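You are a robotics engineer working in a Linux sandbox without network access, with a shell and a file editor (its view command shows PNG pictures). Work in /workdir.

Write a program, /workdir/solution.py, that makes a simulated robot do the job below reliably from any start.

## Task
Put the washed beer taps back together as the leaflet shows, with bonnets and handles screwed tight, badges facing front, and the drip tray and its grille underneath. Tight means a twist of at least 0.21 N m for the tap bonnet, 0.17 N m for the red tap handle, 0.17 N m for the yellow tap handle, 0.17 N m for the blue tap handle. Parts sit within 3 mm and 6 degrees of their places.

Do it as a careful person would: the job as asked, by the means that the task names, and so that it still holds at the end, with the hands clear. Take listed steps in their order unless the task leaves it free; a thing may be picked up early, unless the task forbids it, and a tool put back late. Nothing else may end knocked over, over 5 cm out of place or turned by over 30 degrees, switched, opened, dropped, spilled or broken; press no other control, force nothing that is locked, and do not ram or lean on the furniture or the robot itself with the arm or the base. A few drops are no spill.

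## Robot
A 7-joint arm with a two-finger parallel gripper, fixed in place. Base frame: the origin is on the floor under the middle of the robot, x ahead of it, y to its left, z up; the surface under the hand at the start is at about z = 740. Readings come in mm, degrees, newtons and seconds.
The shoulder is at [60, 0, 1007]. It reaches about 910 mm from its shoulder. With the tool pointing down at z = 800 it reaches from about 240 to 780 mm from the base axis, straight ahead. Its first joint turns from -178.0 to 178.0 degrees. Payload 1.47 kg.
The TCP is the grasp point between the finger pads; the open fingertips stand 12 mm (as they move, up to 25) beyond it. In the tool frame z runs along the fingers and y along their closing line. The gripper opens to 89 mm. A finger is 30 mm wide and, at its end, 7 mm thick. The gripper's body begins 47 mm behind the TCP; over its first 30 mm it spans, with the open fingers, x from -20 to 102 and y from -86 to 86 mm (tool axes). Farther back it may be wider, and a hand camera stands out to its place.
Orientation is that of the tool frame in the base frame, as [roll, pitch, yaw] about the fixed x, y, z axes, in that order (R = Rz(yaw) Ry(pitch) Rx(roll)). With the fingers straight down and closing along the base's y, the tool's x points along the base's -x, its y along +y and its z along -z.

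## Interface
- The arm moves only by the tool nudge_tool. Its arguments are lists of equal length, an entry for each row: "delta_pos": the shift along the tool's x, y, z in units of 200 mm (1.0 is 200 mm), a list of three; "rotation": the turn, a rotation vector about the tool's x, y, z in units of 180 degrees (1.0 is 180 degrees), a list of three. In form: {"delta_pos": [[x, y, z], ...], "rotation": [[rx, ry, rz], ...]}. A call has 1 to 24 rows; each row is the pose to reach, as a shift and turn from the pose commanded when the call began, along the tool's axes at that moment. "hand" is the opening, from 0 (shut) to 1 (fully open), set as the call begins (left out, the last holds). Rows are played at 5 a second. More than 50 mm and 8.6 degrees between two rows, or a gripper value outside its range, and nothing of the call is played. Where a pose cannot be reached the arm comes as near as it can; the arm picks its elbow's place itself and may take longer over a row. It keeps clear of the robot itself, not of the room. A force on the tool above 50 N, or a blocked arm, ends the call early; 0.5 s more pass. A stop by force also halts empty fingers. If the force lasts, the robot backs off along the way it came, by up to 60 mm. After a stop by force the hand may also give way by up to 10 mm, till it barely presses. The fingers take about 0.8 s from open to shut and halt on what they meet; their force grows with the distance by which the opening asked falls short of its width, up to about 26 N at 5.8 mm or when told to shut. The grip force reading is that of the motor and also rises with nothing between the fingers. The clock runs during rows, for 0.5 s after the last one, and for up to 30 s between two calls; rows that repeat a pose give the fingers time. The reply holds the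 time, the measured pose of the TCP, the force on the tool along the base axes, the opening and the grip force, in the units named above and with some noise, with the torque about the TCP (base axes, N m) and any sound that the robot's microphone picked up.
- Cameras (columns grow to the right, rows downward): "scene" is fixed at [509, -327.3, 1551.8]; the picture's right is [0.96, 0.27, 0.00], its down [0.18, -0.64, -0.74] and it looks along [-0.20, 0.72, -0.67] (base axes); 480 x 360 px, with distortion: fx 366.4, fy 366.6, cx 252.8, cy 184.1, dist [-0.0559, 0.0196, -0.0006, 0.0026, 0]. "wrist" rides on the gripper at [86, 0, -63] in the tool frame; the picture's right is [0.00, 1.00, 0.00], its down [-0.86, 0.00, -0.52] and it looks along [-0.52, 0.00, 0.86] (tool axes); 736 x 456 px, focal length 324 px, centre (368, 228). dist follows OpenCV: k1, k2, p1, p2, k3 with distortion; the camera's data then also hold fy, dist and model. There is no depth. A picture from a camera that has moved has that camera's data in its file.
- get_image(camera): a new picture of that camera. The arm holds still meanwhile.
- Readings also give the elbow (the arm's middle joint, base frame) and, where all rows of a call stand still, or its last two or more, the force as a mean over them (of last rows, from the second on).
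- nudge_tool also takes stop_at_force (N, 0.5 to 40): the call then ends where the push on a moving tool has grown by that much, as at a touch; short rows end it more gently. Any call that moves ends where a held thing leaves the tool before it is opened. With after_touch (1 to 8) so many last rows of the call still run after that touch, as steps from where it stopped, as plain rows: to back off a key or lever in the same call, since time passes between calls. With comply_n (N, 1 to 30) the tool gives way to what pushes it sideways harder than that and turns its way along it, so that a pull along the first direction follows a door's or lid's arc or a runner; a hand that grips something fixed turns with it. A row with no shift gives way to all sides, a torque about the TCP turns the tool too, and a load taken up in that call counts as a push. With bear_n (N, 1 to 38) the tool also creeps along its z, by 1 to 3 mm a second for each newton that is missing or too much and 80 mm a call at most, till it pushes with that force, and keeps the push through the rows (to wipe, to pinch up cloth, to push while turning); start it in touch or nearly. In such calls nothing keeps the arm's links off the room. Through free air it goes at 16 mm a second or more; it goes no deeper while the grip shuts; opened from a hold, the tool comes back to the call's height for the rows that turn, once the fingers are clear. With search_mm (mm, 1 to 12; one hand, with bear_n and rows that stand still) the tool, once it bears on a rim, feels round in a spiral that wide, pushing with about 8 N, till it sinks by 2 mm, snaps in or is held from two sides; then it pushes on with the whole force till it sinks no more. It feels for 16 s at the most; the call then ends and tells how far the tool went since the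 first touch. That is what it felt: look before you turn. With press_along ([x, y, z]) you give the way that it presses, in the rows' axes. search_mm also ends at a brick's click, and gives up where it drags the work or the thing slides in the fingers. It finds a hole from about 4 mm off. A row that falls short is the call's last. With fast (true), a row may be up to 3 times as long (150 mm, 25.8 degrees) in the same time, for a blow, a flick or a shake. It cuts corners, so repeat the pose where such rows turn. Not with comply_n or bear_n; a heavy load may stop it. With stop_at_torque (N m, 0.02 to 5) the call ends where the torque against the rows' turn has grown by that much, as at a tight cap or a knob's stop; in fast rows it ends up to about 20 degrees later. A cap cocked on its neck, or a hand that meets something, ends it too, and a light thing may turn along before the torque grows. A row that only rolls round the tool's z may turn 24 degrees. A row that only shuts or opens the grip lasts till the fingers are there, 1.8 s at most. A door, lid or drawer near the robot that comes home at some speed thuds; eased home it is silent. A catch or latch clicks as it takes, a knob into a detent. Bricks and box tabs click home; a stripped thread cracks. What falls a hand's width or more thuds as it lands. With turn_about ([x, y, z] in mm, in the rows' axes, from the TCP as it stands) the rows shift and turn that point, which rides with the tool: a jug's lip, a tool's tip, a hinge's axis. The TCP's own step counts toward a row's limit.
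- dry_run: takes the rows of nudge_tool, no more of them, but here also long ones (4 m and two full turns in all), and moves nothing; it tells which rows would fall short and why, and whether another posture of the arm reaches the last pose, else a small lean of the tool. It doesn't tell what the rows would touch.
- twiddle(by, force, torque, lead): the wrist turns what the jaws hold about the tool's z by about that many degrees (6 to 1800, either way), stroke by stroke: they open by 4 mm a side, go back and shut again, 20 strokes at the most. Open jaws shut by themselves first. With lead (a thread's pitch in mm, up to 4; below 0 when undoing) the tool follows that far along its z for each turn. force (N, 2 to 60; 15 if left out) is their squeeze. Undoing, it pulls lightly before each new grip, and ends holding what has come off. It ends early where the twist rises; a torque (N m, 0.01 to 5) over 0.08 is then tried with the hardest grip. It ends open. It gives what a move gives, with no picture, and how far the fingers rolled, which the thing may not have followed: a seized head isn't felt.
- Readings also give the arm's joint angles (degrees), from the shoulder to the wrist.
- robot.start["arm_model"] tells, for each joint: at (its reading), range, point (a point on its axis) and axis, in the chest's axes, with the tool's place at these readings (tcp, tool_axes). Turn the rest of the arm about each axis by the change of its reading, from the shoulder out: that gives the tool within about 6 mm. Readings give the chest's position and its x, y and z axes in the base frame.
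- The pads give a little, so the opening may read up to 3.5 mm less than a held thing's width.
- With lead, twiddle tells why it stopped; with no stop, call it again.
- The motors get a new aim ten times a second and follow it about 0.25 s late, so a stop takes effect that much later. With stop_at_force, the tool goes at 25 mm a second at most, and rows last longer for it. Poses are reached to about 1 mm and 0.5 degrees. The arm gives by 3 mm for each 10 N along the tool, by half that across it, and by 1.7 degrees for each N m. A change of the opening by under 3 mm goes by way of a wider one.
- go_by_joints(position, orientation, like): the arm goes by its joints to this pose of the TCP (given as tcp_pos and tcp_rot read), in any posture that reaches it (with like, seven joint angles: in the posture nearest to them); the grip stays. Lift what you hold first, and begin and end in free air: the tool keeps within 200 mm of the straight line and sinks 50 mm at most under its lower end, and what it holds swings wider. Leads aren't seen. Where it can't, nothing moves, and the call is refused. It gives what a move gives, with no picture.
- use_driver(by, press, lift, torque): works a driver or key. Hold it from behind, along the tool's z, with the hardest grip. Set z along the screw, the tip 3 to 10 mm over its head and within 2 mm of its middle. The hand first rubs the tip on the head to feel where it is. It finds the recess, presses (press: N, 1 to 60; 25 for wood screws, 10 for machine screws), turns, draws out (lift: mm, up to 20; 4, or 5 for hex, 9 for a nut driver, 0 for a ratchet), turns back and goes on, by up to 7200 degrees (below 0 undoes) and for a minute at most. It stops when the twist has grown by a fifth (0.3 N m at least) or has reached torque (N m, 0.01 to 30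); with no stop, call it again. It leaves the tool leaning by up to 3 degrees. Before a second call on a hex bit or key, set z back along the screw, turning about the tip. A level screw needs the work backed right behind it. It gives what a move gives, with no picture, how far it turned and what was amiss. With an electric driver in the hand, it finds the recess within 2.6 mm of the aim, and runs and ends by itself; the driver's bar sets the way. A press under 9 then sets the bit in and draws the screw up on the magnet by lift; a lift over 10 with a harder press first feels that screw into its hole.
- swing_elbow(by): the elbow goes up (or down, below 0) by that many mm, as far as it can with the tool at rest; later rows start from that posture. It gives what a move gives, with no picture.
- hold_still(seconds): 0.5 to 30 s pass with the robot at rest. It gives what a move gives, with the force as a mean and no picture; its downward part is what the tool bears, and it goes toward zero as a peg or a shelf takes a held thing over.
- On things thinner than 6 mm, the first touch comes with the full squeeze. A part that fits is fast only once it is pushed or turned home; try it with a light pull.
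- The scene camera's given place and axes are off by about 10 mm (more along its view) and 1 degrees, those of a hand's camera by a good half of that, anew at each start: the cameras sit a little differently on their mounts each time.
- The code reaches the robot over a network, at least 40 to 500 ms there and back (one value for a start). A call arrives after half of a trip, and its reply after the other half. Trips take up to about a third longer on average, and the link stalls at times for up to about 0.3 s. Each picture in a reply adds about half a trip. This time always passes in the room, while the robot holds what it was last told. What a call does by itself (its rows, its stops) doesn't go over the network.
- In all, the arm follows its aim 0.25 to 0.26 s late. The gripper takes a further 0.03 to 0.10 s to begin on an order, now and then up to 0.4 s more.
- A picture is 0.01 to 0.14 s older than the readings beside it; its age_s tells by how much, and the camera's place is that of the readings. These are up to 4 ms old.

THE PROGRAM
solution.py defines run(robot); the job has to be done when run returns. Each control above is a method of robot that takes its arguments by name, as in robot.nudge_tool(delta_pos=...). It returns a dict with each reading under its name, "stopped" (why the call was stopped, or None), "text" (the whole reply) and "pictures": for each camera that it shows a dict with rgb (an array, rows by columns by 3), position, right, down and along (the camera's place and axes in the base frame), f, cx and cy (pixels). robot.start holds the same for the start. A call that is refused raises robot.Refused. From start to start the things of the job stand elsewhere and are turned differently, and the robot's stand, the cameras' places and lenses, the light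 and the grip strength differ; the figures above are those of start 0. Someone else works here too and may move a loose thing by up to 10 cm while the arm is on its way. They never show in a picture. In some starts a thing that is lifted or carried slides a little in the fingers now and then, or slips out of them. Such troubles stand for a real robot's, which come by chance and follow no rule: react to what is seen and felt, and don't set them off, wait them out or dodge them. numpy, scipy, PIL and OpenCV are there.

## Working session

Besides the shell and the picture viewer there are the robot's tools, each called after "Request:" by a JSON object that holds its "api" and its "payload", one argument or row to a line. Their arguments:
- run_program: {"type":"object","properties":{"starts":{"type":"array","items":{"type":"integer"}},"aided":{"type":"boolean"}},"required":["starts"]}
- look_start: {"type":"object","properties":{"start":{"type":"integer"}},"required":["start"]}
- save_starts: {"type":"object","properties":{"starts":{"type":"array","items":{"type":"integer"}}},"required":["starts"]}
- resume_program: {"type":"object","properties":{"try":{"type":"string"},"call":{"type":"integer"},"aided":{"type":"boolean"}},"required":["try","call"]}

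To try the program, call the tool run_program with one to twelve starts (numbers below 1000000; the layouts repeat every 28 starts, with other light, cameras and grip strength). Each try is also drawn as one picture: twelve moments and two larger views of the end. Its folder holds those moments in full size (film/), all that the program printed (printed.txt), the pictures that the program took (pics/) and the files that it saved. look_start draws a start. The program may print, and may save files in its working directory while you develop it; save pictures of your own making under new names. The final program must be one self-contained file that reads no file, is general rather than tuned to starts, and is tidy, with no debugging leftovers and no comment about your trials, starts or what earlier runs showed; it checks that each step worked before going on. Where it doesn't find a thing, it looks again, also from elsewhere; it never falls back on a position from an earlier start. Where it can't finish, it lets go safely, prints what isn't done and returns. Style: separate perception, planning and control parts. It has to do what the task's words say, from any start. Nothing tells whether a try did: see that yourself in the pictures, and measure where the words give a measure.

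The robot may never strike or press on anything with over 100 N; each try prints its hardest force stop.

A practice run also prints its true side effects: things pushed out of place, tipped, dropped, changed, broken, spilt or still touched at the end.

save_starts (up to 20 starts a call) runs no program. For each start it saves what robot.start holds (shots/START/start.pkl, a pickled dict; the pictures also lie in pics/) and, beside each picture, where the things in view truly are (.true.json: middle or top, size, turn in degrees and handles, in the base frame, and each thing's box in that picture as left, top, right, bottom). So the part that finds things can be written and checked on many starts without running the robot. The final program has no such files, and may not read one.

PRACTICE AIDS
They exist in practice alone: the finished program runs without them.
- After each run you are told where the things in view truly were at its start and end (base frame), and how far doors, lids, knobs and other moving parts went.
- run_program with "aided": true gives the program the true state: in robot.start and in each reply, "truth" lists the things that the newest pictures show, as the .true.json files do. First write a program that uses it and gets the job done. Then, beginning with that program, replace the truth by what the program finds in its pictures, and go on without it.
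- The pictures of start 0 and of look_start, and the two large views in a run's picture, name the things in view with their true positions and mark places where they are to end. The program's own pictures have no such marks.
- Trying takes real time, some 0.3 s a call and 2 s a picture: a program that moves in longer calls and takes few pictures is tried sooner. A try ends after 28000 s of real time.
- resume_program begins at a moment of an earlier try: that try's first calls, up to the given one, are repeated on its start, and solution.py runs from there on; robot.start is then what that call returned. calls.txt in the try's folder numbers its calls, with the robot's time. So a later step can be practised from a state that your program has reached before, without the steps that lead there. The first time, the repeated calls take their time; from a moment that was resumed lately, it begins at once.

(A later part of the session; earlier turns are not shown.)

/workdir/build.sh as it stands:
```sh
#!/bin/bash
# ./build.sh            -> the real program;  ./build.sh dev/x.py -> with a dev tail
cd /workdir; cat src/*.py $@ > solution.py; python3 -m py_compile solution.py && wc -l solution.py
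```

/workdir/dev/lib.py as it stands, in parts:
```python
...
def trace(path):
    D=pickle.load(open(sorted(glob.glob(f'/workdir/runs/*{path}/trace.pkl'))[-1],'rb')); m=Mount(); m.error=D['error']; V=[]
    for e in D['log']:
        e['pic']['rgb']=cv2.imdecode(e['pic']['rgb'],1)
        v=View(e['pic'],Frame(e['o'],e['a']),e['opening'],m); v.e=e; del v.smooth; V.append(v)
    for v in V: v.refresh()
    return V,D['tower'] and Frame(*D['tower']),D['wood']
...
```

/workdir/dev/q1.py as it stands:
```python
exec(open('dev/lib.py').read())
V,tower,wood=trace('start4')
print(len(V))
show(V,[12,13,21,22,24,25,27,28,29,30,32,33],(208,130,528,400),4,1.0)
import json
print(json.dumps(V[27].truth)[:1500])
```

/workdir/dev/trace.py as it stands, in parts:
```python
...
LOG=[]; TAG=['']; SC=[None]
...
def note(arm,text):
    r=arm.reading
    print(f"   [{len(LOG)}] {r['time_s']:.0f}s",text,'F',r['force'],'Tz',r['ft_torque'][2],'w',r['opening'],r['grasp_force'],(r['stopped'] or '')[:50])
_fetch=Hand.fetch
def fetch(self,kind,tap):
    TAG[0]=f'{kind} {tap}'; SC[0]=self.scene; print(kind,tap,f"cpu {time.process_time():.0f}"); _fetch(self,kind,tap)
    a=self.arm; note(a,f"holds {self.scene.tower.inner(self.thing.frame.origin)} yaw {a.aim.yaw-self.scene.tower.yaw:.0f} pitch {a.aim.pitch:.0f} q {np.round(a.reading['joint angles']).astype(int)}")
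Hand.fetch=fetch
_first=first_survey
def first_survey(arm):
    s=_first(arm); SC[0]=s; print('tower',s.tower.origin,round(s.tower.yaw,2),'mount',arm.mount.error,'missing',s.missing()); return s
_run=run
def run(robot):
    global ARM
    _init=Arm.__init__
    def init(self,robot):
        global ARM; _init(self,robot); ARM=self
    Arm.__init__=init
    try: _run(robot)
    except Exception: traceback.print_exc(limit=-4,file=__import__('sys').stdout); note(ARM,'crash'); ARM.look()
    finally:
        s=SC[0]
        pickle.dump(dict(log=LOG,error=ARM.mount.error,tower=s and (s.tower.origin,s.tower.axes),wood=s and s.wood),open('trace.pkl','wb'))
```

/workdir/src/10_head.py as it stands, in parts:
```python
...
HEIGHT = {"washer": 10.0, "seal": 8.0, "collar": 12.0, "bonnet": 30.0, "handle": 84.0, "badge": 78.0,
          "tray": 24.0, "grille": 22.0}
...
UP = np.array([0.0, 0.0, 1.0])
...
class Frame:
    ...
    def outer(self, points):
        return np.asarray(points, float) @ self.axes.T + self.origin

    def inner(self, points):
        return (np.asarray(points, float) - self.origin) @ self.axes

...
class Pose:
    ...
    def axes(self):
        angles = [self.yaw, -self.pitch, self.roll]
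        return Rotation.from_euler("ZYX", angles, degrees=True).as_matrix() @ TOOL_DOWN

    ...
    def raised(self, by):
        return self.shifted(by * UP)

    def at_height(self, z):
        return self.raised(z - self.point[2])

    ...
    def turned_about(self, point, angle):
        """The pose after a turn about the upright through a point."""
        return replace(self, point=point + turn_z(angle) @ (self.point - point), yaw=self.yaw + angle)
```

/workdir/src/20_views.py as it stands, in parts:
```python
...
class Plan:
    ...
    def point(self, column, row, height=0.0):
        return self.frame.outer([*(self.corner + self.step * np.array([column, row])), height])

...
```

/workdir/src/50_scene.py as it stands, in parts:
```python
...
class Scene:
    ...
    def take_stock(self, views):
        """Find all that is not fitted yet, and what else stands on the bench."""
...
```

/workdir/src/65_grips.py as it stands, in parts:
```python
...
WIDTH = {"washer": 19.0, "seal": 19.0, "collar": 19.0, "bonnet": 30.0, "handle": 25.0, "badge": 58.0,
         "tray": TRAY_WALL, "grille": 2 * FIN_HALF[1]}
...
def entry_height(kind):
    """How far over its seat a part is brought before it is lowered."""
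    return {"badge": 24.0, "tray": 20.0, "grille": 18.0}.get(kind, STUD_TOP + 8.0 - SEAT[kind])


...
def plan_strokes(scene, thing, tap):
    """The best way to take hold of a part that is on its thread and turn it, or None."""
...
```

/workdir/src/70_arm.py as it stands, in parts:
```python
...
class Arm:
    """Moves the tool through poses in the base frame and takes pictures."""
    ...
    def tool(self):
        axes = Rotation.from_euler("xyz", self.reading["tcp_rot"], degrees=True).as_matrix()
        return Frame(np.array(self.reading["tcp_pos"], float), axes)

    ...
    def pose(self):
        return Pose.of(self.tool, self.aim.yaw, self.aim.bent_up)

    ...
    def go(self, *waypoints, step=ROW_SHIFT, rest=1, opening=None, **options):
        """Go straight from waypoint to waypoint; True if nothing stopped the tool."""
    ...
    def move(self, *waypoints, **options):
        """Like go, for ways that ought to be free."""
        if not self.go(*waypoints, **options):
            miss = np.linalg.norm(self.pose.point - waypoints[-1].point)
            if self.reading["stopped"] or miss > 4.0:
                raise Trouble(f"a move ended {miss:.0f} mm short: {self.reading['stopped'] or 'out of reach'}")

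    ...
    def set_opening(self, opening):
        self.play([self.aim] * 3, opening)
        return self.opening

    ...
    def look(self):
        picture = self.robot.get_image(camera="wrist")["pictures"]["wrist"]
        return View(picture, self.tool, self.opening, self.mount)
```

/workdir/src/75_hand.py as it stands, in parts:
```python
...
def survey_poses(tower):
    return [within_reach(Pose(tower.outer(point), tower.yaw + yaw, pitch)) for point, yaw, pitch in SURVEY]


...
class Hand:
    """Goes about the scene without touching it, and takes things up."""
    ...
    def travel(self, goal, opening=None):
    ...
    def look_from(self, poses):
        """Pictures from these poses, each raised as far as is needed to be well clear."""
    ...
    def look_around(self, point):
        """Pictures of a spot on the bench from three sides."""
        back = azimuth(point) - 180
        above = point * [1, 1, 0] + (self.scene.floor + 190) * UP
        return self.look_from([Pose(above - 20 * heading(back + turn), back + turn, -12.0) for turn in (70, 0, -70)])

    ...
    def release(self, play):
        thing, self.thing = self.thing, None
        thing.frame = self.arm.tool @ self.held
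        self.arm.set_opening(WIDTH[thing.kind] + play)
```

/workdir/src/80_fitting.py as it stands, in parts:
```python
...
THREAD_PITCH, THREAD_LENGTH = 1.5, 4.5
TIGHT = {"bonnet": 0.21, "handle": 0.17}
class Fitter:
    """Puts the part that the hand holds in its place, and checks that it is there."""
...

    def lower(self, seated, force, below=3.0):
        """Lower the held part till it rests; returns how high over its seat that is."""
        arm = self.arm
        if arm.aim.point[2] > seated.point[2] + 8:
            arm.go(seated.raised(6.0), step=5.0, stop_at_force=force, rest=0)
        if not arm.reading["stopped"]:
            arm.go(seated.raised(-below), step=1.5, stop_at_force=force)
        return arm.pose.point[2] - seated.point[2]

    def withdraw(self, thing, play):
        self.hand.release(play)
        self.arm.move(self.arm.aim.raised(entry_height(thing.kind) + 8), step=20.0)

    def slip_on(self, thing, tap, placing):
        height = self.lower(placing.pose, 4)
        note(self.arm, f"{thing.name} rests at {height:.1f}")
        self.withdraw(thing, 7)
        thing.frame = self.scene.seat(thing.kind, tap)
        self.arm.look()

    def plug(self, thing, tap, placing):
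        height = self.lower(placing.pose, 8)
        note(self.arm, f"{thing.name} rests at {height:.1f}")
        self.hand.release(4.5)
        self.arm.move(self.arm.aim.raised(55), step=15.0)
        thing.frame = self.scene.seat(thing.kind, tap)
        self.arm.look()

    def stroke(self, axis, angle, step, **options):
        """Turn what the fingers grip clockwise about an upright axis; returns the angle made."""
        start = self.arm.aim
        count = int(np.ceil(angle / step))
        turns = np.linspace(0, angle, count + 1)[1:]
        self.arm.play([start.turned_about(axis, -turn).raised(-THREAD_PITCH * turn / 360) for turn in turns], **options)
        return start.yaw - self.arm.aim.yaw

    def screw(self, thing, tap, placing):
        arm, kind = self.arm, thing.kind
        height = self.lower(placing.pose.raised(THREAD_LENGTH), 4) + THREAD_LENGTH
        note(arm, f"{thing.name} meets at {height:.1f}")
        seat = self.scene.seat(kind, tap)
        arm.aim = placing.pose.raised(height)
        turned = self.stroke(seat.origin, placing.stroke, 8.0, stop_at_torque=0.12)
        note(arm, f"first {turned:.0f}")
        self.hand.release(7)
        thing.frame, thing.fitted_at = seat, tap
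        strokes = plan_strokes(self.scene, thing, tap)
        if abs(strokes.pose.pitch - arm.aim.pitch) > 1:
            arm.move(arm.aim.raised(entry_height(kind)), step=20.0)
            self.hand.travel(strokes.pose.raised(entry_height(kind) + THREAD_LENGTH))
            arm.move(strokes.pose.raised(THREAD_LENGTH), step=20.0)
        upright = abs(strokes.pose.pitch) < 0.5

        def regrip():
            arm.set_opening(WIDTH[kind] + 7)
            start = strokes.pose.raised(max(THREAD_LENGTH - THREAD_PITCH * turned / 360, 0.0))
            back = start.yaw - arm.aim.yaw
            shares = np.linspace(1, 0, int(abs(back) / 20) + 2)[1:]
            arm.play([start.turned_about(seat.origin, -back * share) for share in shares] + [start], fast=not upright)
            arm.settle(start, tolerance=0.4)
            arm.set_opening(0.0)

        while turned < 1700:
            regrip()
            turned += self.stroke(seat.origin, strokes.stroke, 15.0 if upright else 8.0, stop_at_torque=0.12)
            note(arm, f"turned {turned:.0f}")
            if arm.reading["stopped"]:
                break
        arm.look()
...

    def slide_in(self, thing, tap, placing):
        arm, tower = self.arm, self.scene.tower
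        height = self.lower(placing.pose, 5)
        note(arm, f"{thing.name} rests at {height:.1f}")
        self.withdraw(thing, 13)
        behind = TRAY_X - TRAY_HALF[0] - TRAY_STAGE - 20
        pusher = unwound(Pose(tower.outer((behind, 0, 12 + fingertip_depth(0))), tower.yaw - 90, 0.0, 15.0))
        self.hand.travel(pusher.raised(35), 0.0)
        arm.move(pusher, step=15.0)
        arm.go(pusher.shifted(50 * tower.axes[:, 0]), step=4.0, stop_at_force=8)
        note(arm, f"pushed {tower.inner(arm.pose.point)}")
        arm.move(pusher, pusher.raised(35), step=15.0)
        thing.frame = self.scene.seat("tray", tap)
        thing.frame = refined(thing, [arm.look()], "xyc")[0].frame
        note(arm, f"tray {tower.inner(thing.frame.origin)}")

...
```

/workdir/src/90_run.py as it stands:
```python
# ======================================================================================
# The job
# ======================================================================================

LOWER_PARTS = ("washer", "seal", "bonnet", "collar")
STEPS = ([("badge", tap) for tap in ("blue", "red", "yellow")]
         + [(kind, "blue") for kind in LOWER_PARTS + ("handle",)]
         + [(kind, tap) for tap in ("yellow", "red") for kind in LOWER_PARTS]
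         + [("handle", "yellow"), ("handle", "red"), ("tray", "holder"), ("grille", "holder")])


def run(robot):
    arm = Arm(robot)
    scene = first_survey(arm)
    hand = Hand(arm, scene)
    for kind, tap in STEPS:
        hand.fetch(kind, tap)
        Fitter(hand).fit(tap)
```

```bash
cd /workdir && for d in runs/018* runs/019* runs/017* runs/016*; do echo $d $(stat -c %y $d/solution.py | cut -c12-19) $(stat -c %y $d/printed.txt | cut -c12-19) $(tail -1 $d/calls.txt); done; sed -i 's/V\[27\].truth/V[27].e["truth"]/' dev/q1.py; python dev/q1.py
```

```text
runs/018_start112 17:16:03 17:16:48 24 36.1 s nudge_tool
runs/018_start113 17:15:17 17:16:07 24 36.6 s nudge_tool
runs/018_start114 17:15:17 17:16:09 24 43.8 s nudge_tool
runs/018_start115 17:15:39 17:16:21 22 33.9 s nudge_tool
runs/018_start116 17:15:17 17:16:08 22 43.8 s nudge_tool
runs/018_start117 17:16:02 17:16:47 24 37.3 s nudge_tool
runs/018_start118 17:15:38 17:16:23 22 37.7 s nudge_tool
runs/018_start119 17:15:38 17:16:24 22 39.1 s nudge_tool
runs/018_start120 17:16:01 17:16:47 24 39.5 s nudge_tool
runs/018_start121 17:15:18 17:16:03 22 33.9 s nudge_tool
runs/018_start122 17:15:38 17:16:26 24 38.8 s nudge_tool
runs/018_start123 17:16:03 17:16:47 22 40.7 s nudge_tool
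runs/019_start124 17:18:15 17:19:20 24 36.4 s nudge_tool
runs/019_start125 17:18:15 17:19:14 22 37.7 s nudge_tool
runs/019_start126 17:18:15 17:19:20 22 45.0 s nudge_tool
runs/019_start127 17:19:21 17:20:09 24 45.9 s nudge_tool
runs/019_start128 17:18:49 17:19:47 24 42.3 s nudge_tool
runs/019_start129 17:18:50 17:19:12 7 10.5 s get_image
runs/019_start130 17:19:23 17:20:07 22 39.7 s nudge_tool
runs/019_start131 17:18:50 17:19:13 7 12.2 s get_image
runs/019_start132 17:19:25 17:20:11 24 39.2 s nudge_tool
runs/019_start133 17:19:24 17:20:10 22 42.9 s nudge_tool
runs/019_start134 17:18:14 17:19:17 22 38.5 s nudge_tool
runs/019_start135 17:18:51 17:19:45 22 41.8 s nudge_tool
runs/017_start32 17:08:49 17:11:47 120 171.8 s get_image
runs/016_start32 16:59:09 17:06:00 164 389.4 s get_image
runs/016_start4 16:59:07 17:05:57 164 389.2 s get_image
36
[{"name": "ball washer", "centre": [586.0, 25.0, 745.0], "size": [19.0, 18.0, 10.0], "yaw": -134.0, "tilt": 0, "foot_top_z": [740.0, 750.0]}, {"name": "seal ring", "centre": [553.0, 89.0, 964.0], "size": [19.0, 18.0, 8.0], "yaw": -79.0, "tilt": 0, "foot_top_z": [960.0, 968.0]}, {"name": "brass collar", "centre": [393.0, -87.0, 746.0], "size": [19.0, 18.0, 12.0], "yaw": -58.0, "tilt": 0, "foot_top_z": [740.0, 752.0]}, {"name": "red badge", "centre": [625.0, 241.0, 993.0], "size": [58.0, 12.0, 78.0], "yaw": -90.0, "tilt": 0, "foot_top_z": [954.0, 1032.0]}, {"name": "ball washer", "centre": [620.0, -247.0, 745.0], "size": [19.0, 18.0, 10.0], "yaw": 50.0, "tilt": 0, "foot_top_z": [740.0, 750.0]}, {"name": "seal ring", "centre": [307.0, -71.0, 744.0], "size": [19.0, 18.0, 8.0], "yaw": 168.0, "tilt": 0, "foot_top_z": [740.0, 748.0]}, {"name": "brass collar", "centre": [466.0, -5.0, 746.0], "size": [19.0, 18.0, 12.0], "yaw": -122.0, "tilt":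 0, "foot_top_z": [740.0, 752.0]}, {"name": "yellow badge", "centre": [625.0, 165.0, 993.0], "size": [58.0, 12.0, 78.0], "yaw": -90.0, "tilt": 0, "foot_top_z": [954.0, 1032.0]}, {"name": "ball washer", "centre": [553.0, 89.0, 955.0], "size": [19.0, 18.0, 10.0], "yaw": 33.0, "tilt": 0, "foot_top_z": [950.0, 960.0]}, {"name": "seal ring", "centre": [419.0, -20.0, 744.0], "size": [19.0, 18.0, 8.0], "yaw": 40.0, "tilt": 0, "foot_top_z": [740.0, 748.0]}, {"name": "brass collar", "centre": [435.0, -223.0, 746.0], "size": [19.0, 18.0, 12.0], "yaw": -151.
```

View /workdir/v/a.png

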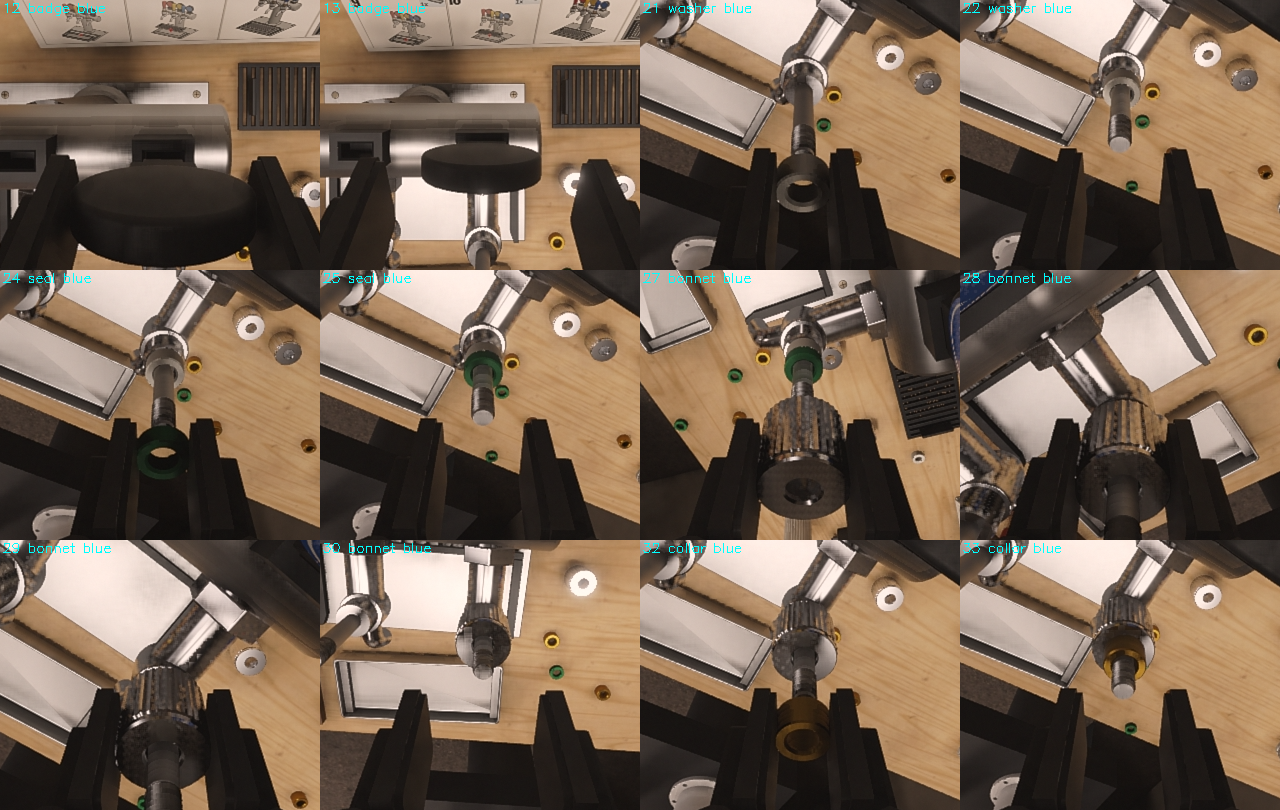

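```bash
cd /workdir
python - <<'E'
import re
p='src/80_fitting.py'; s=open(p).read()
a=s.index('    def lower(self'); b=s.index('    def withdraw')
s=s[:a]+'''    def lower(self, seated, force, below=3.0):
        """Lower the held part till it rests; returns how high over its seat that is."""
        arm = self.arm
        if arm.aim.point[2] < seated.point[2] + 8 or arm.go(seated.raised(5.0), step=5.0, stop_at_force=force, rest=0):
            arm.go(seated.raised(-below), step=1.5, stop_at_force=force)
        return arm.pose.point[2] - seated.point[2]

    def feel_in(self, seated, slack):
        """Lower the held part, and feel for the way wherever it catches; returns its pose and height."""
        arm = self.arm
        height = self.lower(seated, 8)
        for _ in range(3):
            if height < slack:
                break
            note(arm, f"catches at {height:.1f}")
            arm.play([arm.aim] * 3, bear_n=8, search_mm=5, press_along=(-UP @ arm.aim.axes).tolist())
            note(arm, f"searched {arm.pose.point - seated.point} " + arm.reading["text"][:260].replace("\\n", " "))
            seated = arm.aim.at_height(seated.point[2])
            height = self.lower(seated, 8)
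        return height

'''+s[b:]
s=s.replace('''        height = self.lower(placing.pose, 4)
        note(self.arm, f"{thing.name} rests at {height:.1f}")
        self.withdraw(thing, 7)''','''        height = self.feel_in(placing.pose, 8.0)
        note(self.arm, f"{thing.name} rests at {height:.1f}")
        self.withdraw(thing, 7)''')
s=s.replace("height = self.lower(placing.pose, 8)\n","height = self.feel_in(placing.pose, 3.0)\n")
a=s.index('    def stroke(self'); b=s.index('    def slide_in')
s=s[:a]+'''    def stroke(self, axis, angle, step, **options):
        """Shut the fingers and turn them clockwise about an upright axis; returns the angle made."""
        start = self.arm.aim
        turns = np.linspace(0, angle, int(np.ceil(angle / step)) + 1)
        rows = [start.turned_about(axis, -turn).raised(-THREAD_PITCH * turn / 360) for turn in turns]
        self.arm.play(rows[:1] + rows + rows[-1:], 0.0, fast=abs(start.pitch) > 0.5, **options)
        return start.yaw - self.arm.aim.yaw

    def swing_back(self, axis, start, opening):
        """Open the fingers and turn them about the axis to where the next stroke starts."""
        back = start.yaw - self.arm.aim.yaw
        rows = [start.turned_about(axis, -back * share) for share in np.linspace(1, 0, int(abs(back) / 21) + 2)[1:]]
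        self.arm.play([self.arm.aim] + rows + [start], opening, fast=abs(start.pitch) > 0.5)

    def screw(self, thing, tap, placing):
        arm, kind = self.arm, thing.kind
        height = self.feel_in(placing.pose.raised(THREAD_LENGTH), 2.0) + THREAD_LENGTH
        note(arm, f"{thing.name} meets at {height:.1f} off {(arm.pose.point - placing.pose.point)[:2]}")
        seat = self.scene.seat(kind, tap)
        arm.aim = placing.pose.raised(height)
        turned = self.stroke(seat.origin, placing.stroke, 15.0, stop_at_torque=0.12)
        note(arm, f"first {turned:.0f}")
        self.hand.release(7)
        thing.frame, thing.fitted_at = seat, tap
        strokes = plan_strokes(self.scene, thing, tap)
        if abs(strokes.pose.pitch - arm.aim.pitch) > 1:
            arm.move(arm.aim.raised(entry_height(kind)), step=20.0)
            self.hand.travel(strokes.pose.raised(entry_height(kind) + THREAD_LENGTH))
            arm.move(strokes.pose.raised(THREAD_LENGTH), step=20.0)

        def again(angle, step, **options):
            self.swing_back(seat.origin, strokes.pose.raised(max(THREAD_LENGTH - THREAD_PITCH * turned / 360, 0.0)), WIDTH[kind] + 7)
            miss = arm.pose.point - arm.aim.point
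            made = self.stroke(seat.origin, min(angle, strokes.stroke), step, **options)
            note(arm, f"{turned:.0f} + {made:.0f} miss {miss} pitch {arm.aim.pitch:.0f}")
            return made

        while turned < 1700:
            turned += again(strokes.stroke, 17.0, stop_at_torque=0.12)
            if arm.reading["stopped"]:
                break
        again(88, 22.0, stop_at_torque=TIGHT[kind] + 0.03)
        again(66, 22.0)
        arm.set_opening(WIDTH[kind] + 7)
        arm.move(arm.aim.raised(entry_height(kind) + 15), step=20.0)
        arm.look()

'''+s[b:]
open(p,'w').write(s)
p='src/90_run.py'; s=open(p).read()
a=s.index('def run(robot)')
s=s[:a]+'''def do_step(hand, kind, tap):
    for attempt in range(3):
        try:
            if attempt:
                hand.scene.take_stock(hand.look_from(survey_poses(hand.scene.tower)))
            hand.fetch(kind, tap)
            Fitter(hand).fit(tap)
            return True
        except Trouble as trouble:
            note(hand.arm, f"TROUBLE {trouble} at {hand.scene.tower.inner(hand.arm.pose.point)}")
            slipped = isinstance(trouble, Slipped)
            hand.thing = None
            hand.arm.set_opening(hand.arm.opening + 8)
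            hand.arm.aim = hand.arm.pose
            if slipped:
                hand.look_around(hand.arm.pose.point)
            else:
                hand.arm.look()
                hand.arm.move(hand.arm.aim.raised(30))
    return False


def run(robot):
    arm = Arm(robot)
    scene = first_survey(arm)
    hand = Hand(arm, scene)
    for kind, tap in STEPS:
        if not do_step(hand, kind, tap):
            print("not done:", kind, tap)
'''
open(p,'w').write(s)
p='dev/trace.py'; s=open(p).read()
s=s.replace("""'w',r['opening'],r['grasp_force'],(r['stopped'] or '')[:50])""","""'w',r['opening'],r['grasp_force'],(r['stopped'] or '')[:50])
_play=Arm.play
def play(self,*a,**k):
    try: return _play(self,*a,**k)
    finally:
        t=self.reading['text']
        for l in t.split('\\n'):
            if 'sound' in l.lower() or 'heard' in l.lower(): print('      SOUND',f"{self.reading['time_s']:.0f}s",l[:150])
Arm.play=play
_fit=Fitter.fit
def fit(self,tap):
    h=self.hand; look=Arm.look; first=[1]
    def once(arm):
        v=look(arm)
        if first and h.thing:
            first.pop(); th=h.thing; LOG[-1]['held']=(th.kind,h.held.origin.copy(),h.held.axes.copy())
            mid=(arm.tool@h.held).outer(HEIGHT[th.kind]/2*UP)
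            c=[t for t in arm.truth or [] if np.linalg.norm(t['centre']-mid)<25 and th.kind in t['name']]
            if c: t=min(c,key=lambda t:np.linalg.norm(t['centre']-mid)); print('   in hand off',(t['centre']-mid)@arm.tool.axes,'tilt',t['tilt'])
        return v
    Arm.look=once
    try: _fit(self,tap)
    finally: Arm.look=look
Fitter.fit=fit""")
s=s.replace("        s=SC[0]\n","        s=SC[0]; print('\\n'*12)\n")
open(p,'w').write(s)
E
cat > dev/short.py <<'E'
STEPS=[("badge","yellow"),("bonnet","blue"),("collar","blue"),("handle","blue"),("tray","holder"),("grille","holder")]
E
./build.sh dev/trace.py dev/short.py; python -c "import solution"
```

```text
1793 solution.py
```

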